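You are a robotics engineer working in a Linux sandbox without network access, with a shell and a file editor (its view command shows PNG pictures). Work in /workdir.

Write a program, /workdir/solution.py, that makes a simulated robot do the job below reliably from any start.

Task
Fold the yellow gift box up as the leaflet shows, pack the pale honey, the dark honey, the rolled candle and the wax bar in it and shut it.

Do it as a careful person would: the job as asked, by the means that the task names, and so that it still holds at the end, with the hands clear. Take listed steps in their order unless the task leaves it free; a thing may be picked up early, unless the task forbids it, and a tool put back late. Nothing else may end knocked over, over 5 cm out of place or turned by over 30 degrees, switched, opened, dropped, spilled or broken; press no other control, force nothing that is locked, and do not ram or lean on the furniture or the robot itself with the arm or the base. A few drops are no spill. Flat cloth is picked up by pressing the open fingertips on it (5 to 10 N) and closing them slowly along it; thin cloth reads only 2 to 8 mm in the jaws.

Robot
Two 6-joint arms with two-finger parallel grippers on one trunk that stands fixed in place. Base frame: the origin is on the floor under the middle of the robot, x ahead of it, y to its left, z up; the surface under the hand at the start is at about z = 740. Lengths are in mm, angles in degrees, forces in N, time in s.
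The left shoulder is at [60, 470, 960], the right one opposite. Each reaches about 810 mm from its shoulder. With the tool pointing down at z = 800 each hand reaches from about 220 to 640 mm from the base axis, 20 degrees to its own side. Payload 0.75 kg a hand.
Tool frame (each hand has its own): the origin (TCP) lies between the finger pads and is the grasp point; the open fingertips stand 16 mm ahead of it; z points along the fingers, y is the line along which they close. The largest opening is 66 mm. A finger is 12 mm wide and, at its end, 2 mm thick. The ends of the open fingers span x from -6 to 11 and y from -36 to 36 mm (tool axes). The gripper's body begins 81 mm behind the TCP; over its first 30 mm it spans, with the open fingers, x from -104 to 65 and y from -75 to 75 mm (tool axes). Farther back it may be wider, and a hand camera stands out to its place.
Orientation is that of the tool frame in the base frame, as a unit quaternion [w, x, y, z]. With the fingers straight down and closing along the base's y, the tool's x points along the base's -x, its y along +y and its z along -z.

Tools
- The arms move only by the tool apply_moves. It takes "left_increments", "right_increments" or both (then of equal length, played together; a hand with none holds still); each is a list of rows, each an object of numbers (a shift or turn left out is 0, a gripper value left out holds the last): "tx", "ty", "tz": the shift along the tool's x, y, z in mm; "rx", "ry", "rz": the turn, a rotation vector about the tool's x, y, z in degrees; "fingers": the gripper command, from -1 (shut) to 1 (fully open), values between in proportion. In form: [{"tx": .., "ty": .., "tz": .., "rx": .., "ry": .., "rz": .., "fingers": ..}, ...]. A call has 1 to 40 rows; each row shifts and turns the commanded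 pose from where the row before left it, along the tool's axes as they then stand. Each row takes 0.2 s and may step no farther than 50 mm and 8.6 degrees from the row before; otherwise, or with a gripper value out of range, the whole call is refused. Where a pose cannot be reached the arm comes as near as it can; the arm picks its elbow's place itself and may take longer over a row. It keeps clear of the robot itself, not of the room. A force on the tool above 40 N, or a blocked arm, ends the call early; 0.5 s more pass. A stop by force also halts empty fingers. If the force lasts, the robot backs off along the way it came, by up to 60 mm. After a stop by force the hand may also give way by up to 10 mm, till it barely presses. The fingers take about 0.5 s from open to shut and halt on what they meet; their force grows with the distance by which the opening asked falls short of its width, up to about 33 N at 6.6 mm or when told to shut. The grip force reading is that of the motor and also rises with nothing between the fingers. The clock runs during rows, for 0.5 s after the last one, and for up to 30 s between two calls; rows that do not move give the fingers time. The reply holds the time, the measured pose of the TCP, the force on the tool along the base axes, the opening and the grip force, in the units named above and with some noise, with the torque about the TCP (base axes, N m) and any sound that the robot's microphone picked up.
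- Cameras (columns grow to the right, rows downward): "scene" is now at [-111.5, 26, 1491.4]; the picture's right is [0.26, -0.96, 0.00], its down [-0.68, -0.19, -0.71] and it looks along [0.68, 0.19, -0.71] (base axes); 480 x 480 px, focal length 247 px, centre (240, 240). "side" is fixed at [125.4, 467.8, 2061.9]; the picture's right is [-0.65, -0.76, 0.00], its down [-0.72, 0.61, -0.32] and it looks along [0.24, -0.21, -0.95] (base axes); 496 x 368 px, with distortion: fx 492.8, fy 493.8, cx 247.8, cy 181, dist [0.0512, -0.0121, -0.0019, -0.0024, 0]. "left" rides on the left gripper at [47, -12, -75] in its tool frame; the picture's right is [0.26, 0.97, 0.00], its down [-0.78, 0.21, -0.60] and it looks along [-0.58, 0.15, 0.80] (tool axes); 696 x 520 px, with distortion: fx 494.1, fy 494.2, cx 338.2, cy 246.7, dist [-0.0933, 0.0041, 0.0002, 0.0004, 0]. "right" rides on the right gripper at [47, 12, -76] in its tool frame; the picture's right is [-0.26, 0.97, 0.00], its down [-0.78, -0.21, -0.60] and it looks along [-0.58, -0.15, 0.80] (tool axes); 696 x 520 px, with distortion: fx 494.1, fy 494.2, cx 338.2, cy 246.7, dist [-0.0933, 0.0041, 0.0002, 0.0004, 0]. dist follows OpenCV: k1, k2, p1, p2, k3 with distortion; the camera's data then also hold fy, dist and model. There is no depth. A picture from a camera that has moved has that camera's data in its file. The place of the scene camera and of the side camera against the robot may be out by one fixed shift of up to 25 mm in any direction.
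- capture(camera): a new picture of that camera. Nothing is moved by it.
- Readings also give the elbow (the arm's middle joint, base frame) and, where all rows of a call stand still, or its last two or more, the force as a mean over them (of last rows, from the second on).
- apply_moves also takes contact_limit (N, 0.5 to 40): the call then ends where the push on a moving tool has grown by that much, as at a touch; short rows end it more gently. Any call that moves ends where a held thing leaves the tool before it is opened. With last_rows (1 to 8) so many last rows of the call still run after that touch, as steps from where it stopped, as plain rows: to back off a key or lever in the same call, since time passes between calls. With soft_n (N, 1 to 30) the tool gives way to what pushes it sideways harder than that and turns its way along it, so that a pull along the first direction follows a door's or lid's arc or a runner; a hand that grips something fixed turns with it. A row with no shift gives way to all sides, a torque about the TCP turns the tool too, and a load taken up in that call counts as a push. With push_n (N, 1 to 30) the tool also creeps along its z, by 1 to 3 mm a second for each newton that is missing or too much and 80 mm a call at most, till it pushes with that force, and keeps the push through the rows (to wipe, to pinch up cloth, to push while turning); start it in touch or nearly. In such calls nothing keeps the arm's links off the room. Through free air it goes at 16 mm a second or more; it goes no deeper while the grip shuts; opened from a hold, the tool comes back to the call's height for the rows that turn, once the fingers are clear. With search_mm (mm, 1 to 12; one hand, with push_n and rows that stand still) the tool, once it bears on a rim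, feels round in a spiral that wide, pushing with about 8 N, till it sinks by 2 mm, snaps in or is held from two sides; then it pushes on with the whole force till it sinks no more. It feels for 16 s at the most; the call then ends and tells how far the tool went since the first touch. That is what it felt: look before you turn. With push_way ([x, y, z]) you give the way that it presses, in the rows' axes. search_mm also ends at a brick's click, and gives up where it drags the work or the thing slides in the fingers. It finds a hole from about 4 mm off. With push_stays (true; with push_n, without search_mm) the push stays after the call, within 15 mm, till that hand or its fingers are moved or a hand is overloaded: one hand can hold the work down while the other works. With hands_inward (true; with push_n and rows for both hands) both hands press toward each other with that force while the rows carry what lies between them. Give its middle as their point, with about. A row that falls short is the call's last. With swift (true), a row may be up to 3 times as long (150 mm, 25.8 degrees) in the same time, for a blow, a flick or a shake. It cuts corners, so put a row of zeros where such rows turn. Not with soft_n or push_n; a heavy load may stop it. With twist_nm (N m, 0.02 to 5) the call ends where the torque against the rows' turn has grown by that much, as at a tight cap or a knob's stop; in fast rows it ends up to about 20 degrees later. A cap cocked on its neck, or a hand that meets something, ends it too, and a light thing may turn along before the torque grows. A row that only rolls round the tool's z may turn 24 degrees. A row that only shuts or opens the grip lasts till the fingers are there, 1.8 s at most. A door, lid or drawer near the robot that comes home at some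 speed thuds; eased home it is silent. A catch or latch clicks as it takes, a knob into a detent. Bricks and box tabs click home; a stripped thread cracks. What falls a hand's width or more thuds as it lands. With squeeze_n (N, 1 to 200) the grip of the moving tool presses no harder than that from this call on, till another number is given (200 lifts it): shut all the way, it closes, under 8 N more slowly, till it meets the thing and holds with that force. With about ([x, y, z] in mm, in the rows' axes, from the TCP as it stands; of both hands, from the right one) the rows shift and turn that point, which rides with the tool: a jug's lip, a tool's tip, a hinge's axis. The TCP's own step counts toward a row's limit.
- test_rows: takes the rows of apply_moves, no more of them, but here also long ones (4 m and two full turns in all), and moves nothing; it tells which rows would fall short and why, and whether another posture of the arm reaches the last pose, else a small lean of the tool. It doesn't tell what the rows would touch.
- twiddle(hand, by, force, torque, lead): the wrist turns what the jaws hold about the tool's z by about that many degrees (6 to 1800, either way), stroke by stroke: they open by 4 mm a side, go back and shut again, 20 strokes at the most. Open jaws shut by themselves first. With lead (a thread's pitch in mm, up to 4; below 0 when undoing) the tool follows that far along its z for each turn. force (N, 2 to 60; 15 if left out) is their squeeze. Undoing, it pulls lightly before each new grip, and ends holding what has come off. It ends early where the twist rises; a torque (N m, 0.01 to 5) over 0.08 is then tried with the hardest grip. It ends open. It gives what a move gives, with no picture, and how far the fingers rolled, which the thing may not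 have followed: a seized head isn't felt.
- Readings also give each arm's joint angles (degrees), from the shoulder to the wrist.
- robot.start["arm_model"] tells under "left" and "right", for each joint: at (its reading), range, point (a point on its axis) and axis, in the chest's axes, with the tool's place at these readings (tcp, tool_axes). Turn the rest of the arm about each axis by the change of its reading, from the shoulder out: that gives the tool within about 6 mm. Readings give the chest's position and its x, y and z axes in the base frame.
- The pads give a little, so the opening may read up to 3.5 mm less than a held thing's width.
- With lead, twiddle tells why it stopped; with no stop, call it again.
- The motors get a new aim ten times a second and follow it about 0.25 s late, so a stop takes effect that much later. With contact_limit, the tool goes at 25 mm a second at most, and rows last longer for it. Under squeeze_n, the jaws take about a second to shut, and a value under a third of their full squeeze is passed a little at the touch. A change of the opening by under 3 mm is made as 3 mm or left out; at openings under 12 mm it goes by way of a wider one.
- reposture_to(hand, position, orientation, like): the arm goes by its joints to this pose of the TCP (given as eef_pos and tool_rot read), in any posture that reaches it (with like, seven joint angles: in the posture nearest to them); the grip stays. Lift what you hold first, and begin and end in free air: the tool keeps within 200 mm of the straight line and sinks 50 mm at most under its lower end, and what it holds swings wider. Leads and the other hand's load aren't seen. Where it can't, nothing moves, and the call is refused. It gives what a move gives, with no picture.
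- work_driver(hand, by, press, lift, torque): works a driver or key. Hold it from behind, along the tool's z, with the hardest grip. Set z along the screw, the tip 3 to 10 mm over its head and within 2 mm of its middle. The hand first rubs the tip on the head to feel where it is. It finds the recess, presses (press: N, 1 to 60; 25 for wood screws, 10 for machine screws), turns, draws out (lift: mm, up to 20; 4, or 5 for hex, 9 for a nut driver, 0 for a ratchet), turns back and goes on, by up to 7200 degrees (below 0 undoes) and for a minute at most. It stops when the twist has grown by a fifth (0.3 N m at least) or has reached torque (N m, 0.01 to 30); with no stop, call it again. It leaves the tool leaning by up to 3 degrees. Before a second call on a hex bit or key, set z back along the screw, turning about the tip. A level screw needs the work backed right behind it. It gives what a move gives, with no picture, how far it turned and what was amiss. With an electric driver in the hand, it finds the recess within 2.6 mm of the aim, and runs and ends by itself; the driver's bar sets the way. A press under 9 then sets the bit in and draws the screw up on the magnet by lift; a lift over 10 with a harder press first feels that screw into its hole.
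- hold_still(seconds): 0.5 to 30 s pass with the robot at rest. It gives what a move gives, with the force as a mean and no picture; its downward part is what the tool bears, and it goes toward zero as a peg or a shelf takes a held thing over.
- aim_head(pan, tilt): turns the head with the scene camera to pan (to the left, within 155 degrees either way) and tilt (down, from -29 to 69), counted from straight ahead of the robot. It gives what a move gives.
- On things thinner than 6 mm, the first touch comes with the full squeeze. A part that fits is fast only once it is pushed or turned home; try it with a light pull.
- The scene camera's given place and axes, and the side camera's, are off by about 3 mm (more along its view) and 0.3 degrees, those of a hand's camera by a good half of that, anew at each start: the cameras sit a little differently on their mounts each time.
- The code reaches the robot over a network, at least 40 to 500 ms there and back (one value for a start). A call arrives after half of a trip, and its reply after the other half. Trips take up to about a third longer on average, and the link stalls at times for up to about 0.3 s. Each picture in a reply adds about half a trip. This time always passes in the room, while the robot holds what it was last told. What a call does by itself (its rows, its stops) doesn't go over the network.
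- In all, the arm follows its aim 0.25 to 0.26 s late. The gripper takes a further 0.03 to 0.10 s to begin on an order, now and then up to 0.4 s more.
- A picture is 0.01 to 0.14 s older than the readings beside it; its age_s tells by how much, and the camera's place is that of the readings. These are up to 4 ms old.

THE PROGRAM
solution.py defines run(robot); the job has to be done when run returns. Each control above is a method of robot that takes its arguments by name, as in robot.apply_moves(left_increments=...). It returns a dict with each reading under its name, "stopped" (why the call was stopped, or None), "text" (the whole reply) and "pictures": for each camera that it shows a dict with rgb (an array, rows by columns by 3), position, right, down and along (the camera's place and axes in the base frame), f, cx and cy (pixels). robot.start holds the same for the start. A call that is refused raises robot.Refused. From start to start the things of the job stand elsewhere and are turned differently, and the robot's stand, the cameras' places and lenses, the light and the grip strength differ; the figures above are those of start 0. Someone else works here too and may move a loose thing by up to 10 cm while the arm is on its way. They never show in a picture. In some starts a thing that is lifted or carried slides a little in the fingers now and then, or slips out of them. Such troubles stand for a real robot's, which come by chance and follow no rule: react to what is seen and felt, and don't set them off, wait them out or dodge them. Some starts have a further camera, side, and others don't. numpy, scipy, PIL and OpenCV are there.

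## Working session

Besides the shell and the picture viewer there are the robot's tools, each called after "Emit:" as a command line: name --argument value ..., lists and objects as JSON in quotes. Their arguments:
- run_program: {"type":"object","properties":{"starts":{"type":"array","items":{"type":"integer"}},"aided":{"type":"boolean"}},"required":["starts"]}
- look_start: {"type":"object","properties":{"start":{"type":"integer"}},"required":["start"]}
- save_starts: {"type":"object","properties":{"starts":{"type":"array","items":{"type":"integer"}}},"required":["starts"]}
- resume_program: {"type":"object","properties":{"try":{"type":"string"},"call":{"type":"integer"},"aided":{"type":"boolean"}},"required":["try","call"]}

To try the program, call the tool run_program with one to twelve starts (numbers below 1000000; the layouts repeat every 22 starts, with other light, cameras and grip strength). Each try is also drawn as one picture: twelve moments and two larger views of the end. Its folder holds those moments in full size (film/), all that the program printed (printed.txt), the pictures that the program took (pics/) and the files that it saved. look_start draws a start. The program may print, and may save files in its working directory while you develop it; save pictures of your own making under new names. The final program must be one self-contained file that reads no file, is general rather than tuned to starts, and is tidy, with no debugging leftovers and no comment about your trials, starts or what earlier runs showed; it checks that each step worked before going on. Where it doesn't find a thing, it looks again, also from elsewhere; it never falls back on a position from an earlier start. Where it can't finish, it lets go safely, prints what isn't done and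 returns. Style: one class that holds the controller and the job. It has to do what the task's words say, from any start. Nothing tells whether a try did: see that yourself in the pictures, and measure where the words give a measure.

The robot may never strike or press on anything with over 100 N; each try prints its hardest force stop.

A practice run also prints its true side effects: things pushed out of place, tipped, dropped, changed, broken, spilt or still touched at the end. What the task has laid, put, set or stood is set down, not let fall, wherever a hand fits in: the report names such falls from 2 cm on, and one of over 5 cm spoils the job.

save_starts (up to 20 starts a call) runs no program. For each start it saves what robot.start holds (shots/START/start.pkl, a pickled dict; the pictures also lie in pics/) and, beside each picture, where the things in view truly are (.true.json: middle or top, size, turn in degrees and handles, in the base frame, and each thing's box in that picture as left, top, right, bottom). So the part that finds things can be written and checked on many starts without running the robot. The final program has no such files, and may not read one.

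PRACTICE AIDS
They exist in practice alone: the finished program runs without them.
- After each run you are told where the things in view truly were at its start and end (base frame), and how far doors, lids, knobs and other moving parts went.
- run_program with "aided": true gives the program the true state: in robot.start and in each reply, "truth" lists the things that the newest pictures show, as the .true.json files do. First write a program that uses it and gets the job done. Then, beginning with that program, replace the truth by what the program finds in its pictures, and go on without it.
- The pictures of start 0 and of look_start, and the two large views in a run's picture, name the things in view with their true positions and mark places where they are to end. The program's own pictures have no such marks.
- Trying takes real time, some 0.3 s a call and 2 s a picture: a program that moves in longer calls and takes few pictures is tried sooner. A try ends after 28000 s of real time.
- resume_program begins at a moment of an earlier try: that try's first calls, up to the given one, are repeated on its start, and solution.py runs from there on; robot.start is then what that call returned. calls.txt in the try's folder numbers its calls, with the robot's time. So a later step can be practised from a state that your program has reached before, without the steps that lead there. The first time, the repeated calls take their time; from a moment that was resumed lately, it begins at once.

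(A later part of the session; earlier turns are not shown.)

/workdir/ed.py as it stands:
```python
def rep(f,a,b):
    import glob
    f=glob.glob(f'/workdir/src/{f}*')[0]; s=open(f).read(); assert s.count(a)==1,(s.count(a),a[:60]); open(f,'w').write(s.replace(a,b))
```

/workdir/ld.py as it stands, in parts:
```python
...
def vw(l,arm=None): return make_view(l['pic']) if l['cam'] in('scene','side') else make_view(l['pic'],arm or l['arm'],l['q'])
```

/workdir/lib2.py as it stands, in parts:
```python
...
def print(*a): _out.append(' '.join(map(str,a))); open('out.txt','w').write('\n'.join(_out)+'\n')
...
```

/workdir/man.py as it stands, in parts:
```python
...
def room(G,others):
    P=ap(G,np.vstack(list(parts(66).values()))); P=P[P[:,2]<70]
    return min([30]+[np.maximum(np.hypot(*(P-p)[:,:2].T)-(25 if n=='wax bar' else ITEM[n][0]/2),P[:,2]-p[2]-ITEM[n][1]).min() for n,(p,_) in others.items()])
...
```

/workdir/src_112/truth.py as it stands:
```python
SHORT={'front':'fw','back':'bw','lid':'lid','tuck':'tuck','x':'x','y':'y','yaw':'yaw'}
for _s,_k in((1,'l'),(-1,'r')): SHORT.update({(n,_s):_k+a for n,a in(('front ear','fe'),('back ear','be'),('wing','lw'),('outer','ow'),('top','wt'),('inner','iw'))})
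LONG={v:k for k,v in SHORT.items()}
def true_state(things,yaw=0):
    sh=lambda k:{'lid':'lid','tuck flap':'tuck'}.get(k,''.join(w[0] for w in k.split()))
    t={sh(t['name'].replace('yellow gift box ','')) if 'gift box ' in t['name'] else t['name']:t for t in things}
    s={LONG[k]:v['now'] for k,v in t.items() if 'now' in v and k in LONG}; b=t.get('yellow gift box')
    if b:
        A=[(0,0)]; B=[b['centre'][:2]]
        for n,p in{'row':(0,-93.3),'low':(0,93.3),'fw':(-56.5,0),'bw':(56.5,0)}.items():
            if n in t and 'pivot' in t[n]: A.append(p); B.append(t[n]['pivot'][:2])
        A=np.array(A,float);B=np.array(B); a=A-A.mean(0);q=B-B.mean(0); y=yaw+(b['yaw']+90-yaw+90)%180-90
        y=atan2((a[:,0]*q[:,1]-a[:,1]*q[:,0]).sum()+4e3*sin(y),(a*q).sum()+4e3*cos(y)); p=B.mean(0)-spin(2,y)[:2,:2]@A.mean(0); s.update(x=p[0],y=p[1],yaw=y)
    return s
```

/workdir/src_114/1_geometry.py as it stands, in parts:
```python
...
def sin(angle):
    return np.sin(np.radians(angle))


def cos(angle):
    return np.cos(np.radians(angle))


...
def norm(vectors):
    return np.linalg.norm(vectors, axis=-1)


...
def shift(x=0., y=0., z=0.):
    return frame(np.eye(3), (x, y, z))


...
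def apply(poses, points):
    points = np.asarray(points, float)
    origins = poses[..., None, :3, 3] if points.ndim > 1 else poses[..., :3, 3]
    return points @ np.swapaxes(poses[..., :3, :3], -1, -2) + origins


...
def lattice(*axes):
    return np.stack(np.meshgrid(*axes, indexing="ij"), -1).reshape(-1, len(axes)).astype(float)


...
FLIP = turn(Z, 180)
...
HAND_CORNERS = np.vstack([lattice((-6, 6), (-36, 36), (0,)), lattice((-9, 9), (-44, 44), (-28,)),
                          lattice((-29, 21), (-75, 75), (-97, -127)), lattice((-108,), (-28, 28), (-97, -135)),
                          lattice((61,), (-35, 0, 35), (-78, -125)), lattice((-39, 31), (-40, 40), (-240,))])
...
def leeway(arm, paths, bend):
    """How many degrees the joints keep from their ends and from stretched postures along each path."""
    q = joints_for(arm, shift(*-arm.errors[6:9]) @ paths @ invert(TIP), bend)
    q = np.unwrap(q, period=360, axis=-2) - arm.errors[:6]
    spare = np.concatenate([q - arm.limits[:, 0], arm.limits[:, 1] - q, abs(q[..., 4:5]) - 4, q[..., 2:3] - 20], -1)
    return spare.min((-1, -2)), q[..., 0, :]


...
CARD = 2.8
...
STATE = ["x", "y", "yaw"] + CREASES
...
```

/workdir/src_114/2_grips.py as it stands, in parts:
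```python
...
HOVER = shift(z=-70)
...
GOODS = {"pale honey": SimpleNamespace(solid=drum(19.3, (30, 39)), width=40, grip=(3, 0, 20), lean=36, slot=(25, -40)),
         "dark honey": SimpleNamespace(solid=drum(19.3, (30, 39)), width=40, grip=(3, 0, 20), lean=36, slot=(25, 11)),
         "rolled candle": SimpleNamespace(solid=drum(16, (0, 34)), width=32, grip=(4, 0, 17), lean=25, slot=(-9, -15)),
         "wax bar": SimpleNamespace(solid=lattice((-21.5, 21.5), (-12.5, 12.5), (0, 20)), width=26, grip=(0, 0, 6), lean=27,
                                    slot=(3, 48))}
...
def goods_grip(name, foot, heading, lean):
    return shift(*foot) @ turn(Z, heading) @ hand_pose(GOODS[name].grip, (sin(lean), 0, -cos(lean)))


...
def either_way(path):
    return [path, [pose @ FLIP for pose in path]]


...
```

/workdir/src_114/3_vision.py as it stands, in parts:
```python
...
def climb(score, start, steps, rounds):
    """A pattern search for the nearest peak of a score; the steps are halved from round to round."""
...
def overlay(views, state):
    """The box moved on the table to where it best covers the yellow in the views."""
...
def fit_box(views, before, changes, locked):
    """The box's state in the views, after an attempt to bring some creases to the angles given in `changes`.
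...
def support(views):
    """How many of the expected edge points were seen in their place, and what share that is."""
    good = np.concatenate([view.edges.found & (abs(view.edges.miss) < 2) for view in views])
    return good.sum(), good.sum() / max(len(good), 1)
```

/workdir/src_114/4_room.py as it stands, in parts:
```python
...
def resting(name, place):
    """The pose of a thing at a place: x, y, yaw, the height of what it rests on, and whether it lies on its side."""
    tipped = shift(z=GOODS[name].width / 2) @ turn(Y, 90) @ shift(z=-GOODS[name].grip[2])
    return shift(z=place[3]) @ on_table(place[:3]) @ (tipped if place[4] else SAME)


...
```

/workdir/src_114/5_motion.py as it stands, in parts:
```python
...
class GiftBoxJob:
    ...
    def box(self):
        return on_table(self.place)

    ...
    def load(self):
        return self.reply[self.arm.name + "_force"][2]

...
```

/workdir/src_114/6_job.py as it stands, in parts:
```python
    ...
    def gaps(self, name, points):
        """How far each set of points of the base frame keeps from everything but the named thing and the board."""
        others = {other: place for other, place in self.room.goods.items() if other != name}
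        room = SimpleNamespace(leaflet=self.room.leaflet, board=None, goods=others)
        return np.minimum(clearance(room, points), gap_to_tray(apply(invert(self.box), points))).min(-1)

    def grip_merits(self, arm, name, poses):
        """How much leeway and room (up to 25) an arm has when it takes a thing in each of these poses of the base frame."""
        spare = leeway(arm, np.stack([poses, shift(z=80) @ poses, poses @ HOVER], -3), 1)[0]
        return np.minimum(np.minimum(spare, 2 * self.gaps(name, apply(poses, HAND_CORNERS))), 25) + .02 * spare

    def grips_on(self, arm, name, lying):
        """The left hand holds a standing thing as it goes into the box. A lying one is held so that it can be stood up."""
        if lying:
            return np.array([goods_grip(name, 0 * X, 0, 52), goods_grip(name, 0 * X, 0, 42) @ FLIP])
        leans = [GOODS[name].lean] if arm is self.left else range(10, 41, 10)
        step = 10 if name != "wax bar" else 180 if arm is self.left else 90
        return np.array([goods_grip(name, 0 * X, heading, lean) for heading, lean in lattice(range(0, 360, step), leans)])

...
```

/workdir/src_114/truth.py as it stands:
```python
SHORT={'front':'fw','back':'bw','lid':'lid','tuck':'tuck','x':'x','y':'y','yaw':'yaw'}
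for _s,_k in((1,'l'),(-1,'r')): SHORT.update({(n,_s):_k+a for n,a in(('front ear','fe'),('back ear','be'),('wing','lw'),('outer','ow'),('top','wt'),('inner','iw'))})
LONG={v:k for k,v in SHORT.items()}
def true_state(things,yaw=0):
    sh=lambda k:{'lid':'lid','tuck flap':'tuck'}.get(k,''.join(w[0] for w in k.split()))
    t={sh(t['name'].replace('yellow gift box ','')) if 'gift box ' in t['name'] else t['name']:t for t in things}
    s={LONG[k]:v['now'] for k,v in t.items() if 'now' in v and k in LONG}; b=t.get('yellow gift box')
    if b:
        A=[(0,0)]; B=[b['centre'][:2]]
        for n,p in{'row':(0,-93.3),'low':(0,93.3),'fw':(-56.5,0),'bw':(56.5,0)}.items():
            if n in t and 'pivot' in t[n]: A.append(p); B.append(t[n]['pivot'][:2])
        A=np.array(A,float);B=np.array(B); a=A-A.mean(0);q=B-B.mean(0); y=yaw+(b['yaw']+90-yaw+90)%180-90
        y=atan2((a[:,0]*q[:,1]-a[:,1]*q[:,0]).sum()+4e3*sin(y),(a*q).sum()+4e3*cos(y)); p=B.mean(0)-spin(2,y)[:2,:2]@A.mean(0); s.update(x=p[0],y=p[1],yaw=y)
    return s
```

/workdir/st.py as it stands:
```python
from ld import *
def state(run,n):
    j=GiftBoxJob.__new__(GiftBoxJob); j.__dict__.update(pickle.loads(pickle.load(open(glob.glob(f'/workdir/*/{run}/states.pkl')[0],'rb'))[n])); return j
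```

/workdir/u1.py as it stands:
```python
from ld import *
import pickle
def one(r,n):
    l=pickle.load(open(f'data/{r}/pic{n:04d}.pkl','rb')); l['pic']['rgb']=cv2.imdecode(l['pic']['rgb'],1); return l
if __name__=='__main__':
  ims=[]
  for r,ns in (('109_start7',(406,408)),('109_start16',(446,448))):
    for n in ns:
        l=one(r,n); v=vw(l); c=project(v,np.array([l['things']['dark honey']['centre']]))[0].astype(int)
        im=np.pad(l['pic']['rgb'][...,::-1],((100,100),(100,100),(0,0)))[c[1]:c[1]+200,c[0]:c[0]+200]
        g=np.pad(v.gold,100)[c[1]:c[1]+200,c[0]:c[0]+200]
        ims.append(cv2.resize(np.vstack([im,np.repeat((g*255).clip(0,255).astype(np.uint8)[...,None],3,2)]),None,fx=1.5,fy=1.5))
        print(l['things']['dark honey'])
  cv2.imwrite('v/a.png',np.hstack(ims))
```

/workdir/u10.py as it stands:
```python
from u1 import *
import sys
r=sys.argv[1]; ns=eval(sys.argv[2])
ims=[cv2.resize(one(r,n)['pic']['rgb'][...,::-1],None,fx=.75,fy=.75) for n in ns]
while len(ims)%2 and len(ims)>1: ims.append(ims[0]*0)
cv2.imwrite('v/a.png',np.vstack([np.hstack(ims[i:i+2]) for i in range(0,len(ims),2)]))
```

View /workdir/v/a.png

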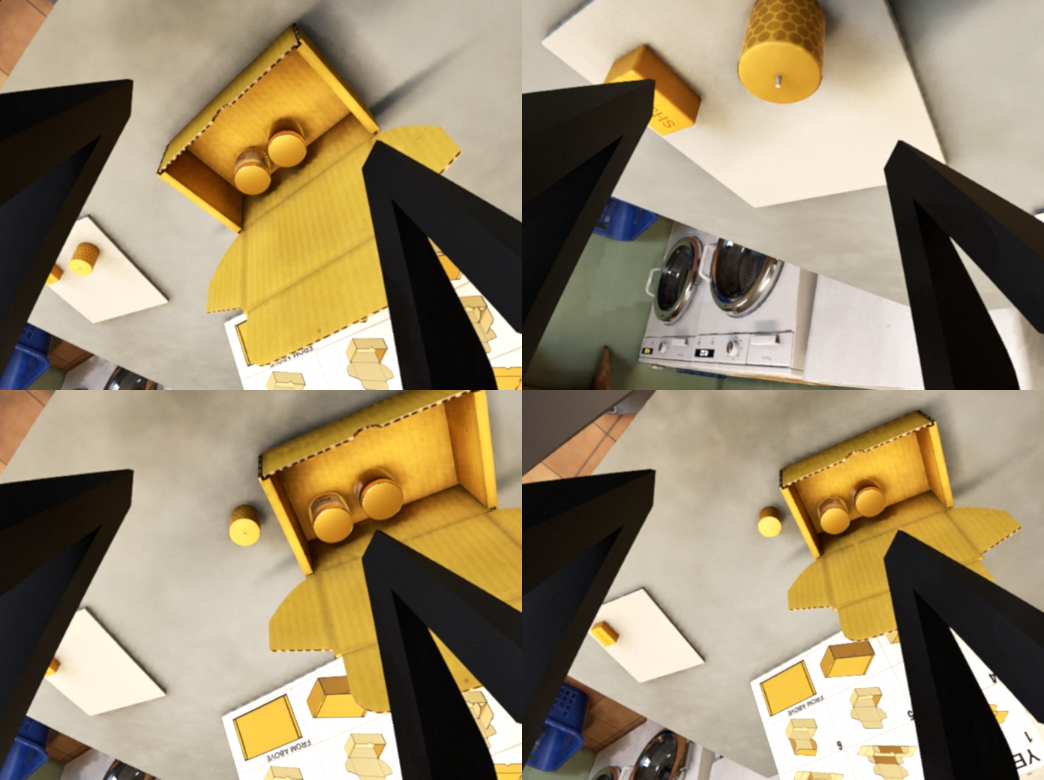

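```bash
cd /workdir && sed -n '1,/^def fit_box/p' src/3_vision.py
```

```text
# ---------------------------------------------------------------- seeing the box

# What the open fingers hide from the left hand's camera, as directions in that camera's frame.
FINGER_SHADOWS = [[(.5, .8), (.31, -.05), (.35, -.14), (1., .18), (1., .8)],
                  [(-.8, .8), (-.32, -.2), (-.32, -.31), (-1., -.3), (-1., .8)]]
WARM_GREY = np.float32([1.02, 1, .95])
JITTER_SPREAD = np.r_[[.7] * 3, [.15] * 3]
LOOSE = {"x": 50, "y": 50, "yaw": 20}


def project(view, points):
    """The pixels at which points of the base frame appear."""
    x, y, z = np.moveaxis(apply(invert(view.camera), points), -1, 0)
    x, y = x / np.maximum(z, 1), y / np.maximum(z, 1)
    k1, k2, p1, p2, k3 = view.distortion
    r = np.minimum(x * x + y * y, 2)
    gain = 1 + k1 * r + k2 * r ** 2 + k3 * r ** 3
    bent = [x * gain + 2 * p1 * x * y + p2 * (r + 2 * x * x), y * gain + p1 * (r + 2 * y * y) + 2 * p2 * x * y]
    return np.clip(np.stack(bent, -1) * view.focal + view.centre, -3000, 3000)


def sample(image, pixels):
    """The image's values between its pixels; 0 outside it."""
    rows = pixels.astype(np.float32).reshape(-1, pixels.shape[-2], 2)
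    return cv2.remap(image, rows, None, cv2.INTER_LINEAR).reshape(pixels.shape[:-1] + image.shape[2:])


def camera_pose(picture):
    axes = np.array([picture["right"], picture["down"], picture["along"]]).T
    return frame(Rotation.from_matrix(axes).as_matrix(), picture["position"])


def make_view(picture, arm=None, q=None):
    """A picture with its camera, how yellow it is, and where it shows card (1), none (-1) or only the robot (0).

    Its `gold` is its yellow tint together with the white gleams on the jars' lids.
    """
    rgb = picture["rgb"].astype(np.float32)
    cast = np.median(np.vstack([rgb[(rgb.min(2) > .6 * rgb.max(2)) & (rgb.max(2) > 90)], np.ones((500, 3), np.float32)]), 0)
    rgb *= cast[1] / cast * WARM_GREY
    yellow = np.maximum(np.minimum(rgb[..., 0], 1.15 * rgb[..., 1]) - rgb[..., 2], 0)
    view = SimpleNamespace(
        rgb=rgb, yellow=cv2.GaussianBlur(yellow, (0, 0), .8), camera=camera_pose(picture), arm=arm, q=q,
        focal=np.array([picture["f"], picture.get("fy", picture["f"])]), centre=np.array([picture["cx"], picture["cy"]]),
        distortion=np.array(picture.get("dist", [0] * 5), float), jitter=np.zeros(6))
    hidden = np.zeros(yellow.shape, np.uint8)
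    if arm is None:
        hidden[rgb.max(2) < 85] = 1
    else:
        for shadow in FINGER_SHADOWS:
            points = 100 * np.c_[np.array(shadow) * (-arm.sign, 1), np.ones(len(shadow))]
            cv2.fillPoly(hidden, [project(view, apply(view.camera, points)).astype(np.int32)], 1)
        mount_camera(view)
        deck = lattice(range(0, 186, 5), range(-100, 700, 5), [TABLE_Z + 93])
        for spot, depth in zip(project(view, deck).astype(int).tolist(), apply(invert(view.camera), deck)[:, 2]):
            cv2.circle(hidden, spot, int(2000 / max(depth, 50)), 1, -1)
        hidden = cv2.dilate(hidden, np.ones((25, 25), np.uint8))
    hidden[:4] = hidden[-4:] = hidden[:, :4] = hidden[:, -4:] = 1
    view.open = 1 - hidden.astype(np.float32)
    view.tint, view.colour = yellow / (rgb.max(2) + 30), (rgb[..., 0] - rgb[..., 2]) / np.minimum(rgb.max(2) + 30, 140)
    _, patches, sizes, _ = cv2.connectedComponentsWithStats((picture["rgb"][..., :2].min(2) > 244).astype(np.uint8))
    view.gold = np.maximum(view.tint, np.float32(.55) * (sizes[patches, 4] < (.16 * picture["f"]) ** 2) * (arm is not None))
    view.card = np.clip((view.tint - .37) / .1, -1, 1) * view.open
    return view


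def mount_camera(view):
    errors = view.arm.errors
    mount = view.arm.mount @ nudge(errors[9:12] + view.jitter[:3], errors[12:] + view.jitter[3:])
    view.camera = tip_at(view.arm, view.q) @ invert(TIP) @ mount


def silhouette(view, poses, scale=1):
    corners = [apply(pose, panel.corners) for pose, panel in zip(poses, PANELS.values())]
    pixels = ((project(view, np.vstack(corners)) + .5) / scale - .5) * 8
    mask = np.zeros(np.array(view.card.shape) // scale, np.uint8)
    for outline in np.split(pixels.astype(np.int32), np.cumsum([len(c) for c in corners])[:-1]):
        cv2.fillConvexPoly(mask, outline, 1, shift=3)
    return mask


def climb(score, start, steps, rounds):
    """A pattern search for the nearest peak of a score; the steps are halved from round to round."""
    best, top = np.array(start, float), score(start)
    moves = np.array([way * move for way in (1., -1.) for move in np.diag(steps) if move.any()])
    for _ in range(rounds):
        improved = True
        while improved:
            improved = False
            for move in moves:
                value = score(best + move)
                if value > top:
                    best, top, improved = best + move, value, True
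        moves /= 2
    return best, top


def overlay(views, state):
    """The box moved on the table to where it best covers the yellow in the views."""
    shape = panel_poses(dict(state, x=0, y=0, yaw=0))
    small = [cv2.resize(view.card, None, fx=.25, fy=.25, interpolation=cv2.INTER_AREA) for view in views]

    def score(place):
        poses = on_table(place) @ shift(z=-TABLE_Z) @ shape
        return sum((card * silhouette(view, poses, 4)).sum() for view, card in zip(views, small))

    place, _ = climb(score, [state[key] for key in STATE[:3]], (8, 8, 4), 4)
    return {**state, **dict(zip(STATE, place))}


def expected_edges(view, state):
    """The points at which the yellow should end in the view, each with the way in which it ends."""
    poses = panel_poses(state)
    eye = view.camera[:3, 3]
    axes, origins = poses[EDGE_PANEL, :3, :3], poses[EDGE_PANEL, :3, 3]
    middle = np.einsum("nij,nj->ni", axes[..., :2], EDGES[:, 1:3]) + axes[..., 2] * CARD / 2 + origins
    outward = np.einsum("nij,nj->ni", axes[..., :2], EDGES[:, 3:5])
    facing = axes[..., 2] * np.sign(((eye - middle) * axes[..., 2]).sum(1))[:, None]
    near, far = middle + facing * CARD / 2, middle - facing * CARD / 2
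    pixel, far_pixel, along, out = project(view, np.array([near, far, near + np.cross(facing, outward), near + outward]))
    normal = unit((along - pixel) @ [[0, -1], [1, 0]])
    normal *= np.sign(((out - pixel) * normal).sum(1))[:, None]
    band = ((far_pixel - pixel) * normal).sum(1)
    cover = silhouette(view, poses)
    backed = sample(cover, pixel + normal * (np.maximum(band, 0) + 3.5)[:, None]) > 0
    seen = sample(view.open, pixel) > .9
    for number, (pose, panel) in enumerate(zip(poses, PANELS.values())):
        start, stop = (apply(shift(z=-CARD / 2) @ invert(pose), points) for points in (eye, near))
        behind = np.flatnonzero(seen & (stop[:, 2] * start[2] < 0) & (EDGE_PANEL != number))
        crossing = start + (stop[behind] - start) * (start[2] / (start[2] - stop[behind, 2]))[:, None]
        seen[behind] = (crossing[:, :2] @ panel.outward.T > panel.reach + 2).any(1) | (norm(crossing - stop[behind]) < 3)
    kind = EDGES[:, 5]
    front = seen & (~backed | (kind == 2) | (kind == 1) & (band > 1))
    rear = seen & backed & (kind == 1) & (band > 1.5)
    return SimpleNamespace(
        panel=np.r_[EDGE_PANEL[front], EDGE_PANEL[rear]], point=np.r_[near[front], far[rear]], poses=poses, cover=cover,
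        pixel=np.r_[pixel[front], far_pixel[rear]], normal=np.r_[normal[front], -normal[rear]],
        weight=np.where(np.r_[kind[front], kind[rear]] > 0, 1, .3))


def edge_strength(view, edges, offsets):
    """How sharply (0 to 1) the yellow ends at these distances from each expected edge."""
    spots = edges.pixel[:, None] + edges.normal[:, None] * offsets[:, None]
    along = edges.normal[:, None] @ [[0, -1], [1, 0]]
    inside, outside = (sum(sample(view.yellow, spots + edges.normal[:, None] * step + along * slide)
                           for slide in (-2.5, 0, 2.5)) / 3 for step in (-1.2, 1.2))
    return np.maximum(inside - outside, 0) / 130 * (sample(view.open, spots) > .9)


def match_score(view, state):
    """Grows with each expected edge and face that shows, and falls with each that doesn't."""
    edges = expected_edges(view, state)
    if not len(edges.panel):
        return 0
    strength = edge_strength(view, edges, np.arange(-2, 2.1)).max(1)
    return (edges.weight * (np.minimum(strength / .3, 1) - .45)).sum() + (view.card * edges.cover).sum() / 150


def match_edges(view, state, radius):
    """Notes in the view where each expected edge is really seen, within a radius in pixels."""
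    view.edges = edges = expected_edges(view, state)
    edges.local = np.einsum("nji,nj->ni", edges.poses[edges.panel, :3, :3], edges.point - edges.poses[edges.panel, :3, 3])
    edges.found = np.zeros(len(edges.panel), bool)
    if len(edges.panel):
        offsets = np.arange(-radius, radius + .1, .5)
        strength = edge_strength(view, edges, offsets)
        best = (np.sqrt(strength) * (1 - .4 * (offsets / max(radius, 8)) ** 2)).argmax(1)
        edges.found = (strength[np.arange(len(best)), best] > .12) & (abs(offsets[best]) < radius)
        edges.pixel = edges.pixel + edges.normal * offsets[best, None]


def twist(axis, pivot=None):
    """The motion of a degree about an axis through a pivot or, without one, of a millimetre along it."""
    return np.r_[0, 0, 0, axis] if pivot is None else np.radians(np.r_[axis, np.cross(pivot, axis)])


def adjust(views, state, guess, spread, tolerance, jitter=1., calibrate=False):
    """One robust Gauss-Newton step on the matched edges.

    It moves the box's state, held to a guess by its spread, each view's own jitter and, when calibrating, the
    errors of the arm that took the views.
    """
    arm, poses, count = views[0].arm, panel_poses(state), len(STATE)
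    creases = [twist(pose[:3, :3] @ panel.axis, apply(pose, panel.pivot)) for pose, panel in zip(poses, PANELS.values())]
    scale = np.r_[[spread.get(key, 0) for key in STATE], ERROR_SPREAD * calibrate, np.tile(JITTER_SPREAD * jitter, len(views))]
    away = np.concatenate([[state[key] - guess[key] for key in STATE], arm.errors] + [view.jitter for view in views])
    matrix, pull = np.eye(len(scale)), -away * (scale > 0) / np.maximum(scale, 1e-9)
    for number, view in enumerate(views):
        edges, camera = view.edges, view.camera
        points = np.einsum("nij,nj->ni", poses[edges.panel, :3, :3], edges.local) + poses[edges.panel, :3, 3]
        misses = ((project(view, points + np.array([0 * X, X, Y, Z])[:, None]) - edges.pixel) * edges.normal).sum(2)
        edges.miss, slope = misses[0], (misses[1:] - misses[0]).T
        _, pivots, axes = chain(arm, view.q + arm.errors[:6])
        mount = [twist(axis) for axis in camera[:3, :3].T] + [twist(axis, camera[:3, 3]) for axis in camera[:3, :3].T]
        body = [twist(axis, pivot) for axis, pivot in zip(axes, pivots)] + [twist(X), twist(Y), twist(Z)]
        lever = np.c_[np.cross(points, slope), slope]
        rows = np.zeros((len(points), len(scale)))
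        rows[:, :count] = lever @ np.array([twist(X), twist(Y)] + creases).T * MOVED_BY[edges.panel]
        rows[:, count:count + 15] = -lever @ np.array(body + mount).T
        rows[:, count + 15 + 6 * number:count + 21 + 6 * number] = rows[:, count + 9:count + 15]
        rows *= scale
        weight = edges.found * edges.weight / (1 + (edges.miss / tolerance) ** 2) ** 2 / (2 * tolerance ** 2)
        matrix += rows.T @ (rows * weight[:, None])
        pull -= rows.T @ (weight * edges.miss)
    step = np.linalg.solve(matrix, pull) * scale
    arm.errors = arm.errors + step[count:count + 15]
    for view, change in zip(views, step[count + 15:].reshape(-1, 6)):
        view.jitter = view.jitter + change
        mount_camera(view)
    return {key: state[key] + change for key, change in zip(STATE, step)}


def refine(views, state, guess, spread, radii, jitter=1.):
    for radius in radii:
        for view in views:
            match_edges(view, state, radius)
        for _ in range(2):
            state = adjust(views, state, guess, spread, radius / 2, jitter)
    return state


def fit_box(views, before, changes, locked):
```

```bash
cd /workdir && python3 - <<'E'
from ed import rep
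rep(3,'''    place, _ = climb(score, [state[key] for key in STATE[:3]], (8, 8, 4), 4)
    return''','''    here = np.array([state[key] for key in STATE[:3]])
    elsewhere = sorted(here + lattice(range(-120, 121, 40), range(-120, 121, 40), (-25, 0, 25)), key=score)[-2:]
    peaks = [climb(score, start, (8, 8, 4), 4) for start in (here, *elsewhere)]
    place, _ = max(peaks, key=lambda peak: peak[1] - 2 * norm(peak[0] - here))
    return''')
rep(3,'''scores[abs(angles - state[crease]) > 18].max())''','''scores[abs(angles - state[crease]) > 18].max(initial=-np.inf))''')
E
cat ld.py mk; ./mk < full.txt; cat > u12.py <<'E'
from u1 import *
from st import state
import time
j=state('114_start60',473)
print(j.place)
vs=[]
for n in (493,495,497,499):
    l=one('114_start60',n); vs.append(vw(l)); t=time.time()
    o=overlay(vs,j.state); t1=time.time()-t
    s,lead=fit_box(vs,j.state,{},j.locked)
    print(n,[round(o[k],1) for k in STATE[:3]],[round(s[k],1) for k in STATE[:3]],support(vs),t1,time.time()-t)
print(l.keys(), l['truth'] if 'truth' in l else '')
E
python3 u12.py | cut -c1-400
```

```text
import glob,pickle,time,sys
exec(compile(''.join(open(_f).read() for _f in sorted(glob.glob('/workdir/src/[0-9]*.py'))),'solution.py','exec'))
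from plot import grid
np.set_printoptions(precision=1,suppress=True,linewidth=200)
exec(open('/workdir/src/truth.py').read())
def mkarm(start,h):
    import lib3
    k=lib3.Kin(start,h); return SimpleNamespace(name=h,sign=k.sg,shoulder=k.o,limits=k.rng,errors=np.zeros(15),mount=invert(lib3.tool(start,h))@camera_pose(start['pictures'][h]))
def readq(arm,r):
    import lib3
    return nearest_joints(arm,lib3.tool(r,arm.name),lib3.joints(r,arm.name))
def draw(v,flip=True):
    im=(v.rgb[...,::-1]*(.6+.4*v.open[...,None])).astype(np.uint8).copy(); e=v.edges
    for p,n,f,m in zip(e.pixel,e.normal,e.found,e.miss): cv2.circle(im,tuple(((p+n*m)*8).astype(int).tolist()),10,(255,0,0) if f and abs(m)<2 else (0,0,255),-1,16,3)
    return im[::-1,::-1].copy() if flip else im
def load(d):
    L=[pickle.load(open(f,'rb')) for f in sorted(glob.glob(d+'/pic*.pkl'))]
    for l in L: l['pic']['rgb']=cv2.imdecode(l['pic']['rgb'],1)
    return L
def vw(l,arm=None): return make_view(l['pic']) if l['cam'] in('scene','side') else make_view(l['pic'],arm or l['arm'],l['q'])
cd /workdir; cat src/[0-9]*.py src/truth.py src/dev.py - > solution.py; python3 -m pyflakes solution.py 2>/dev/null | grep -i undefined; python3 -c "import runpy; runpy.run_path('solution.py')"
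[414.7 281.2  15. ]
493 [np.float64(416.7), np.float64(403.2), np.float64(-5.0)] [np.float64(417.0), np.float64(400.5), np.float64(-4.3)] (np.int64(227), np.float64(0.7964912280701755)) 0.06173515319824219 0.5273239612579346
495 [np.float64(417.7), np.float64(403.2), np.float64(-5.0)] [np.float64(417.5), np.float64(401.0), np.float64(-4.3)] (np.int64(448), np.float64(0.7606112054329371)) 0.12164115905761719 1.0214202404022217
497 [np.float64(417.7), np.float64(403.2), np.float64(-5.0)] [np.float64(417.4), np.float64(401.0), np.float64(-4.3)] (np.int64(567), np.float64(0.760053619302949)) 0.18337607383728027 1.4194753170013428
499 [np.float64(417.7), np.float64(403.2), np.float64(-5.0)] [np.float64(417.6), np.float64(400.9), np.float64(-4.3)] (np.int64(863), np.float64(0.7809954751131222)) 0.2547290325164795 1.9705746173858643
dict_keys(['n', 'cam', 'pic', 'q', 'T', 'things', 'seen', 'state', 'changes', 'locked', 'arm', 'room', 'stack']) 
```

```bash
cd /workdir && nproc; cat > u13.py <<'E'
from u1 import *
from multiprocessing import Pool
def f(d):
    rng=np.random.default_rng(1); out=[]
    for l in load(d):
        if l['cam']!='left' or 'look' not in l['stack'] or 'look_at_goods' in l['stack']: continue
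        v=vw(l); s0=l['state']
        s,lead=fit_box([v],s0,l['changes'],l['locked']); c,sh=support([v])
        p=np.array([s[k] for k in STATE[:3]]); T=l['T']
        tp=np.array([T[k] for k in STATE[:3]]) if isinstance(T,dict) else None
        a=rng.uniform(0,360); off=np.r_[110*cos(a),110*sin(a),rng.uniform(-30,30)]
        s1={**s0,**dict(zip(STATE,p+off))}
        s2,lead2=fit_box([v],s1,l['changes'],l['locked']); c2,sh2=support([v]); p2=np.array([s2[k] for k in STATE[:3]])
        out.append((d,l['n'],p-np.array([s0[k] for k in STATE[:3]]),p2-p,c,sh,c2,sh2, None if tp is None else p-tp))
    return out
if __name__=='__main__':
    R=sum(Pool(8).map(f,sorted(glob.glob('data/114_*'))[:8]),[])
    print(len(R))
    for r in R:
        if abs(r[2]).max()>40 or abs(r[3]).max()>3: print(r[0],r[1],r[2],r[3],r[4],round(r[5],2),r[6],round(r[7],2),r[8])
E
time python3 u13.py
```

```text
2
235
real	4m28.454s
user	8m44.818s
sys	0m0.811s
```

```bash
cd /workdir && cat > u14.py <<'E'
from u1 import *
from st import state
j=state('114_start20',418)
print(j.room.goods, j.room.leaflet, j.room.board, j.place)
n='wax bar'; R=resting(n,j.room.goods[n])
for arm in j.left,j.right:
  for h in (0,90,180,270):
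    P=R@np.array([goods_grip(n,0*X,h,l) for l in range(0,71,10)])
    print(arm.name,h,leeway(arm,np.stack([P,shift(z=80)@P,P@HOVER],-3),1)[0],j.gaps(n,apply(P,HAND_CORNERS)), apply(P,HAND_CORNERS)[...,2].min(1)-740)
print(HAND_CORNERS,HOVER)
E
python3 u14.py; sed -n '/^def leeway/,/^def /p' src/1_geometry.py; python3 u10.py 114_start20 "[8]"
```

```text
{'wax bar': array([585.8,  23.5, -18.5,   8. ,   0. ])} [694.4 508.6  17. ] [522.4   3.6 251. ] [391.2 407.   24.3]
left 0 [-8.9 -8.9 -9.2  0.5  7.5  9.7  9.2  6.6] [209.7 207.5 186.7 162.5 141.3 154.4 145.3 143.8] [ 14.   13.   11.9  11.   10.1   9.4   0.2 -16.6]
left 90 [ -8.9  -8.9  -9.1 -10.3 -11.9 -13.8 -15.9 -18.3] [193.3 206.8 222.4 238.8 239.3 239.9 240.6 241.4] [ 14.   13.   11.9  11.   10.1   9.4   0.2 -16.6]
left 180 [ -8.9  -8.9  -9.1 -10.2 -11.7 -14.2 -21.2 -27.8] [197.7 201.1 191.8 199.8 200.  193.4 201.5 201.3] [ 14.   13.   11.9  11.   10.1   9.4   0.2 -16.6]
left 270 [ -8.9  -8.9  -9.2 -10.5 -12.3 -14.7 -17.4 -20.3] [201.2 188.3 175.3 156.6 133.7 114.8 100.4  91.1] [ 14.   13.   11.9  11.   10.1   9.4   0.2 -16.6]
right 0 [ -8.4  -8.4  -8.8 -10.1 -11.9 -14.2 -16.9 -19.9] [209.7 207.5 186.7 162.5 141.3 154.4 145.3 143.8] [ 14.   13.   11.9  11.   10.1   9.4   0.2 -16.6]
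right 90 [ -8.4  -8.4  -8.8 -10.2  -5.1   1.3   2.   -0. ] [193.3 206.8 222.4 238.8 239.3 239.9 240.6 241.4] [ 14.   13.   11.9  11.   10.1   9.4   0.2 -16.6]
right 180 [ -8.4  -8.4  -8.8  -9.9 -11.4 -13.2 -15.2 -17.4] [197.7 201.1 191.8 199.8 200.  193.4 201.5 201.3] [ 14.   13.   11.9  11.   10.1   9.4   0.2 -16.6]
right 270 [ -8.4  -8.4  -8.7  -9.8 -11.2 -12.9 -18.9 -24.8] [201.2 188.3 175.3 156.6 133.7 114.8 100.4  91.1] [ 14.   13.   11.9  11.   10.1   9.4   0.2 -16.6]
[[  -6.  -36.    0.]
 [  -6.   36.    0.]
 [   6.  -36.    0.]
 [   6.   36.    0.]
 [  -9.  -44.  -28.]
 [  -9.   44.  -28.]
 [   9.  -44.  -28.]
 [   9.   44.  -28.]
 [ -29.  -75.  -97.]
 [ -29.  -75. -127.]
 [ -29.   75.  -97.]
 [ -29.   75. -127.]
 [  21.  -75.  -97.]
 [  21.  -75. -127.]
 [  21.   75.  -97.]
 [  21.   75. -127.]
 [-108.  -28.  -97.]
 [-108.  -28. -135.]
 [-108.   28.  -97.]
 [-108.   28. -135.]
 [  61.  -35.  -78.]
 [  61.  -35. -125.]
 [  61.    0.  -78.]
 [  61.    0. -125.]
 [  61.   35.  -78.]
 [  61.   35. -125.]
 [ -39.  -40. -240.]
 [ -39.   40. -240.]
 [  31.  -40. -240.]
 [  31.   40. -240.]] [[  1.   0.   0.   0.]
 [  0.   1.   0.   0.]
 [  0.   0.   1. -70.]
 [  0.   0.   0.   1.]]
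def leeway(arm, paths, bend):
    """How many degrees the joints keep from their ends and from stretched postures along each path."""
    q = joints_for(arm, shift(*-arm.errors[6:9]) @ paths @ invert(TIP), bend)
    q = np.unwrap(q, period=360, axis=-2) - arm.errors[:6]
    spare = np.concatenate([q - arm.limits[:, 0], arm.limits[:, 1] - q, abs(q[..., 4:5]) - 4, q[..., 2:3] - 20], -1)
    return spare.min((-1, -2)), q[..., 0, :]


def weight_torques(arm, q):
```

View /workdir/v/a.png

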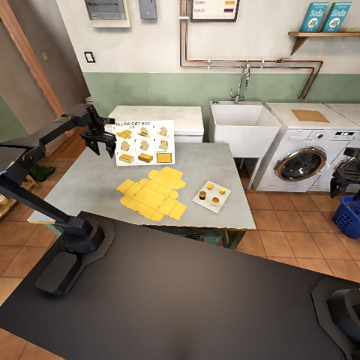

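```bash
cd /workdir && cat > u14.py <<'E'
from u1 import *
from st import state
import json
j=state('114_start20',418)
n='wax bar'
for a in j.left,j.right: a.errors=a.errors*0
for skews in ([0],[-18,0,18]):
  G=np.array([goods_grip(n,0*X,h+s,l) for h in (0,90,180,270) for s in skews for l in (10,20,30,40,50)])
  print(skews)
  for x in range(500,700,25):
    row=[]
    for y in range(-200,201,50):
      P=np.array([resting(n,np.array([x,y,yaw,8,0]))@G for yaw in range(0,90,6)])
      m=np.max([leeway(arm,np.stack([P,shift(z=80)@P,P@HOVER],-3),1)[0].max(1) for arm in (j.left,j.right)],0)
      row.append(m.min())
    print(x,np.array(row))
for f in sorted(glob.glob('data/1*_start*/out.txt')):
    pass
seen={}
import re
for f in sorted(glob.glob('data/1*_start*/out.txt')):
    k=int(f.split('start')[1].split('/')[0])%22
    for line in open(f):
        if line.startswith('GOODS') and line.count('d[')==4:
            seen[k]=[np.array(m.split()[:2],float).round().astype(int).tolist() for m in re.findall(r' \[(.*?)\] d',line)]; break
for k in sorted(seen): print(k,seen[k])
E
python3 u14.py
```

```text
[0]
500 [28.3 26.8 22.7 17.6 11.  17.6 22.7 26.8 28.3]
525 [25.8 24.3 19.6 14.8  6.6 14.8 19.6 24.3 25.8]
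550 [25.1 20.9 16.8 10.6  2.7 10.6 16.8 20.9 25.1]
575 [21.6 17.9 13.3  5.8 -2.3  5.8 13.3 17.9 21.6]
600 [18.1 14.4  8.7  1.1 -8.8  1.1  8.7 14.4 18.1]
625 [14.4 10.3  3.  -5.7 -8.8 -5.7  3.  10.3 14.4]
650 [10.3  4.9 -3.7 -8.8 -8.8 -8.8 -3.7  4.9 10.3]
675 [ 5.5 -2.7 -8.8 -8.8 -8.8 -8.8 -8.8 -2.7  5.5]
[-18, 0, 18]
500 [28.8 27.9 24.2 21.1 16.8 21.1 24.2 27.9 28.8]
525 [28.2 25.1 22.7 18.3 13.9 18.3 22.7 25.1 28.2]
550 [25.6 22.7 20.2 15.2 10.9 15.2 20.2 22.7 25.6]
575 [23.1 21.4 16.9 13.3  7.6 13.3 16.9 21.4 23.1]
600 [21.9 18.1 14.5  9.9  3.5  9.9 14.5 18.1 21.9]
625 [18.2 14.8 11.3  6.  -2.1  6.  11.3 14.8 18.2]
650 [14.8 12.5  7.2  0.4 -8.8  0.4  7.2 12.5 14.8]
675 [12.7  7.8  2.2 -8.8 -8.8 -8.8  2.2  7.8 12.7]
0 [[476, -146], [408, -102], [532, -62], [464, -18]]
1 [[532, -104], [478, -44], [607, -37], [553, 23]]
2 [[382, -6], [511, -16], [467, 50], [428, -72]]
3 [[435, -45], [374, -96], [372, 32], [310, -18]]
4 [[382, -36], [458, -59], [354, -132], [430, -154]]
5 [[387, -43], [461, -70], [352, -135], [427, -163]]
6 [[568, 8], [500, -35], [515, 92], [448, 49]]
7 [[387, -138], [443, -82], [456, -209], [513, -153]]
8 [[323, -228], [260, -177], [386, -150], [324, -100]]
9 [[453, -199], [377, -182], [475, -102], [398, -84]]
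10 [[381, -222], [302, -204], [403, -123], [325, -105]]
11 [[275, -204], [348, -174], [310, -296], [385, -267]]
12 [[475, -53], [530, -110], [404, -123], [459, -180]]
13 [[470, -71], [398, -37], [514, 19], [442, 54]]
14 [[313, 22], [429, 72], [359, 110], [384, -16]]
15 [[388, -141], [420, -67], [480, -180], [512, -107]]
16 [[562, -37], [555, -117], [464, -29], [457, -108]]
17 [[533, 12], [599, -32], [478, -70], [544, -115]]
18 [[371, -78], [434, -126], [307, -153], [368, -204]]
19 [[377, -95], [402, -20], [470, -130], [498, -54]]
20 [[462, -18], [488, 58], [556, -50], [583, 26]]
21 [[335, -244], [324, -165], [432, -231], [422, -152]]
```

```bash
cd /workdir && python3 - <<'E'
from ed import rep
rep(6,'''    def grips_on(self, arm, name, lying):
        """The left hand holds a standing thing as it goes into the box. A lying one is held so that it can be stood up."""
        if lying:
            return np.array([goods_grip(name, 0 * X, 0, 52), goods_grip(name, 0 * X, 0, 42) @ FLIP])
        leans = [GOODS[name].lean] if arm is self.left else range(10, 41, 10)
        step = 10 if name != "wax bar" else 180 if arm is self.left else 90
        return np.array([goods_grip(name, 0 * X, heading, lean) for heading, lean in lattice(range(0, 360, step), leans)])

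    def best_grip(self, arm, name):
        """A grip and its merit. A lying thing that can't be stood up from there is gripped from above, to be turned round."""
        place = self.room.goods[name]
        grips = self.grips_on(arm, name, place[4])
        merits = self.grip_merits(arm, name, resting(name, place) @ grips)
        if place[4] and merits.max() < 4:
            grips = np.vstack(either_way([goods_grip(name, 0 * X, *way) for way in lattice((0, -15, 15), (90, 65, 115))]))
            merits = self.grip_merits(arm, name, resting(name, place) @ grips)
            merits = np.minimum(merits, 2 + merits / 13)
        return merits.max(), grips[merits.argmax()]

    def take(self, name, upright=False):
''','''    def best_grip(self, arm, name, packing=False):
        """The merit of an arm's best grip on a thing, and that grip; a makeshift grip has a merit under 4."""
        place = self.room.goods[name]
        grips = grips_on(name, place[4], packing)
        merits = self.grip_merits(arm, name, resting(name, place) @ grips)
        if merits.max() < 4 and not packing:
            grips = makeshift_grips(name, place[4])
            merits = self.grip_merits(arm, name, resting(name, place) @ grips)
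            merits = np.minimum(merits, 2 + merits / 13)
        return merits.max(), grips[merits.argmax()]

    def take(self, name, packing=False):
''')
rep(6,'''self.best_grip(self.arm, name)
            if merit < 2 or upright and goods''','''self.best_grip(self.arm, name, packing)
            if merit < 2 or packing and goods''')
rep(6,'''key=lambda arm: self.best_grip(arm, name)[0])):''','''key=lambda arm: min(self.best_grip(arm, name)[0], 15))):''')
rep(6,'''self.grips_on(self.left, name, lying)''','''grips_on(name, lying, True)''')
rep(6,'''self.best_grip(self.left, name)[0] < 8''','''self.best_grip(self.left, name, packing=True)[0] < 8''')
rep(6,'''upright=True''','''packing=True''')
rep(2,'''def packing_path(name):
    """Comes in over the right wall and down to the thing's place."""
    pose = goods_grip(name, (*GOODS[name].slot, CARD), 0, GOODS[name].lean)
    return [shift(-20, -170 - pose[1, 3], 75) @ pose, shift(-10, 0, 75) @ pose, shift(z=45) @ pose, pose]
''','''def grips_on(name, lying, packing):
    """For packing, a standing thing is held as it goes into the box. A lying one is held so that it can be stood up."""
    if lying:
        return np.array([goods_grip(name, 0 * X, 0, 52), goods_grip(name, 0 * X, 0, 42) @ FLIP])
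    leans = [GOODS[name].lean] if packing else range(10, 41, 10)
    step = 10 if name != "wax bar" else 180 if packing else 90
    return np.array([goods_grip(name, 0 * X, *way) for way in lattice(range(0, 360, step), leans)])


def makeshift_grips(name, lying):
    """A lying thing is gripped from above, to be turned round; a standing one far off is gripped flatter and askew."""
    if lying:
        return np.vstack(either_way([goods_grip(name, 0 * X, *way) for way in lattice((0, -15, 15), (90, 65, 115))]))
    ways = lattice(range(0, 360, 90 if name == "wax bar" else 30), (-15, 0, 15), (20, 40, 50))
    return np.array([goods_grip(name, 0 * X, heading + skew, lean) for heading, skew, lean in ways])


def packing_path(name):
    """Comes in well over the right wall and down to the thing's place."""
    pose = goods_grip(name, (*GOODS[name].slot, CARD), 0, GOODS[name].lean)
    return [shift(-20, -170 - pose[1, 3], 88) @ pose, shift(-12, -40 - pose[1, 3], 88) @ pose, shift(-10, 0, 70) @ pose,
            shift(z=45) @ pose, pose]
''')
E
cat src/dev.py | head -120; cat slip.txt
```

```text
import pickle,glob,traceback,time,copy
np.set_printoptions(precision=1,suppress=True,linewidth=200)
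_out=[]
def say(*a): _out.append(' '.join(map(str,a))); open('out.txt','w').write('\n'.join(_out)+'\n')
class Count:
    def __init__(s,r): s.r=r; s.start=r.start; s.Refused=r.Refused; s.n=0; s.hook=None
    def __getattr__(s,a):
        def f(**k):
            r=getattr(s.r,a)(**k); s.n+=1; return r
        return f
class Dev(GiftBoxJob):
    verbose=0
    def __init__(s,robot,run=None,n=0):
        s.done=0; s.tr=[]
        r=Count(robot); s.log=[]; s.saves={}; s.T={}; s.things={}; s.t0=time.time()
        if run: s.__dict__.update(pickle.loads(pickle.load(open(glob.glob(f'/workdir/*/{run}/states.pkl')[0],'rb'))[n])); s.robot=r; s.reply=robot.start; r.n=n
        else: super().__init__(r)
    def save(s,tag=''):
        s.saves[s.robot.n]=pickle.dumps({k:v for k,v in s.__dict__.items() if k not in('robot','reply','log','saves','t0','verbose','survey')})
        pickle.dump(s.saves,open('states.pkl','wb'))
        if tag: say(f"#{s.robot.n} {tag} t={s.reply['clock']:.0f}",*([__import__('resource').getrusage(0).ru_maxrss//1000] if tag=='END' else []))
    def truth(s):
        t=s.reply.get('truth',[]); s.things.update({x['name']:x for x in t}); return true_state(t,s.state['yaw'])
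    def capture(s,camera):
        p=super().capture(camera); T=s.truth(); s.T.update(T)
        s.log.append(dict(n=s.robot.n,cam=camera,pic=dict(p,rgb=cv2.imencode('.webp',p['rgb'],[cv2.IMWRITE_WEBP_QUALITY,101])[1]),q=s.read_joints(s.arm),T=dict(s.T),things=dict(s.things),seen=[x['name'] for x in s.reply.get('truth',[])],state=dict(s.state),changes=dict(s.changes),locked=set(s.locked),
            arm=SimpleNamespace(**{**s.arm.__dict__,'views':[]}),room=copy.deepcopy(s.room),stack=[f.name for f in traceback.extract_stack()][-8:-1]))
        pickle.dump(s.log[-1],open(f'pic{s.robot.n:04d}.pkl','wb')); s.log[-1]=0; return p
    def rep(s,tag=''):
        T=s.truth(); ch={k:v for k,v in T.items() if k in CREASES and abs(v-s.T.get(k,0))>1.5}; s.T.update(ch); b=''
        if 'x' in T: b=f"box{apply(invert(s.box),[T['x'],T['y'],s.things['yellow gift box']['centre'][2]]).round().astype(int)}{T['yaw']-s.state['yaw']:.0f}/{s.things['yellow gift box']['tilt']}"
        say(s.robot.n,tag,s.aimed()[:3,3].round().astype(int),'e',(s.reached()-s.aimed())[:3,3],'F',(s.box[:3,:3].T@s.reply[s.arm.name+'_force']).round().astype(int),'w',s.width,b,' '.join(f'{SHORT[k]}={v:.0f}' for k,v in ch.items()))
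    def call(s,control,**k):
        try: super().call(control,**k)
        except RuntimeError as e: s.rep('STOP '+str(e)[:100]); raise
        ex=[l for l in s.reply['text'].split('\n') if l and not l.startswith(('left','right','clock','chest','head','stop'))]
        if ex: say(s.robot.n,*ex)
        s.rep([f.name for f in traceback.extract_stack() if f.name not in('call','play','go')][-1])
    def look(s):
        ch=list(s.changes); n=len(s.log)
        try: super().look()
        finally:
            T=s.T; d=[s.state[k]-T.get(k,0) for k in STATE[:3]]
            say('LOOK',len(s.log)-n,s.place,'d',np.array(d),*[f'{SHORT[k]}={s.state[k]:.0f}/{T.get(k,0):.0f}' for k in CREASES if k in ch or T and abs(s.state[k]-T.get(k,0))>6])
    def look_at_goods(s,*a):
        try: super().look_at_goods(*a)
        finally: say('GOODS',s.arm.name,*[f"{k[:4]} {v} d{v[:2]-s.things[k]['centre'][:2] if k in s.things else ''}" for k,v in s.room.goods.items() if k in a[1]])
    def better_place(s,name,grips):
        p=super().better_place(name,grips); say('PLACE',name,s.place,'->',p,s.merits(STAGES[name],np.array([s.place,p]))); return p
    def work(s,first=None,last=99):
        steps=sum(([(None,s.carry,n)]*bool(n)+[(n,*x) for x in xs] for _,n,xs in s.plan()),[])
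        for i in range(s.done if first is None else first,min(last+1,len(steps))):
            n,f,*a=steps[i]; s.done=i; s.save(f'step{i} {f.__name__}{a}')
            def g(*a):
                try: return f(*a)
                except RuntimeError as e: say('FAIL',f.__name__,a,str(e)[:90]); s.save(); raise
            if i==0: s.survey=g
            try: s.insist(n,g,*a)
            finally: s.__dict__.pop('survey',0)
        s.done=i+1; s.save('END')
def run(robot):
    try: job(robot)
    except Exception as e: say('HALT',[l.strip() for l in traceback.format_exc().split('\n') if '^^' not in l][-2:-7:-1] if type(e) is not RuntimeError else e)
def which(robot,*opts):
    """picks the saved state whose clock is nearest"""
    def t(o): return float(re.search(rf'^#{o[1]} .*t=(\d+)',open(f'/workdir/data/{o[0]}/out.txt').read(),re.M)[1])
    return min(opts,key=lambda o:abs(t(o)-robot.start['clock'])+np.abs(pickle.loads(pickle.load(open(f'/workdir/data/{o[0]}/states.pkl','rb'))[o[1]])['left'].command[:3,3]-robot.start['left_eef_pos']).sum()/10)
_st=still_there
def still_there(view,name,place):
    r=_st(view,name,place); say('STILL',name,r,'%.2f'%max(outline_match([view],name,p,(4,8,14)) for p in place+lattice((-4,0,4),(-4,0,4),[0],(-2,2),[0]))); return r
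ATTEMPTS=5
class Slip(Dev):
    dropped=()
    def convey(s,goal):
        name=s.arm.took[0]
        if name in s.dropped or name=='wax bar' and s.arm is s.right: return super().convey(goal)
        s.dropped+=(name,); super().convey(shift(-30,-110 if s.arm is s.left else 0,75-goal[2,3])@goal)
        p=s.aimed(); s.go(turn(p[:3,1],45,p[:3,3])@p if s.arm is s.right else turn(p[:3,1],-50,p[:3,3])@p); s.grip(60); s.grip(0); s.arm.in_step=False
        raise RuntimeError('test drop')
def job(robot):
    j=Slip(robot); j.work(0,0)
    for _ in range(2):
        paths=[j.way_to(np.array([425,275,10]))@g for g in (steering_grip(),steering_grip()@FLIP)]
        try: path=paths[j.choose(*paths)[0]]; break
        except RuntimeError: j.steer()
    j.approach([shift(z=6)@path[0],*path],57); j.go(path[0],step=2); j.press(18); j.go(path[1:],step=8,angle=2,push=-18*Z); j.go([shift(z=6)@path[-1],shift(z=40)@path[-1]],step=10); j.state.update(x=425,y=275,yaw=10); j.look()
    j.carry=len
    j.save=lambda tag='':tag and say('#',j.robot.n,tag)
    j.work(20,23)
```

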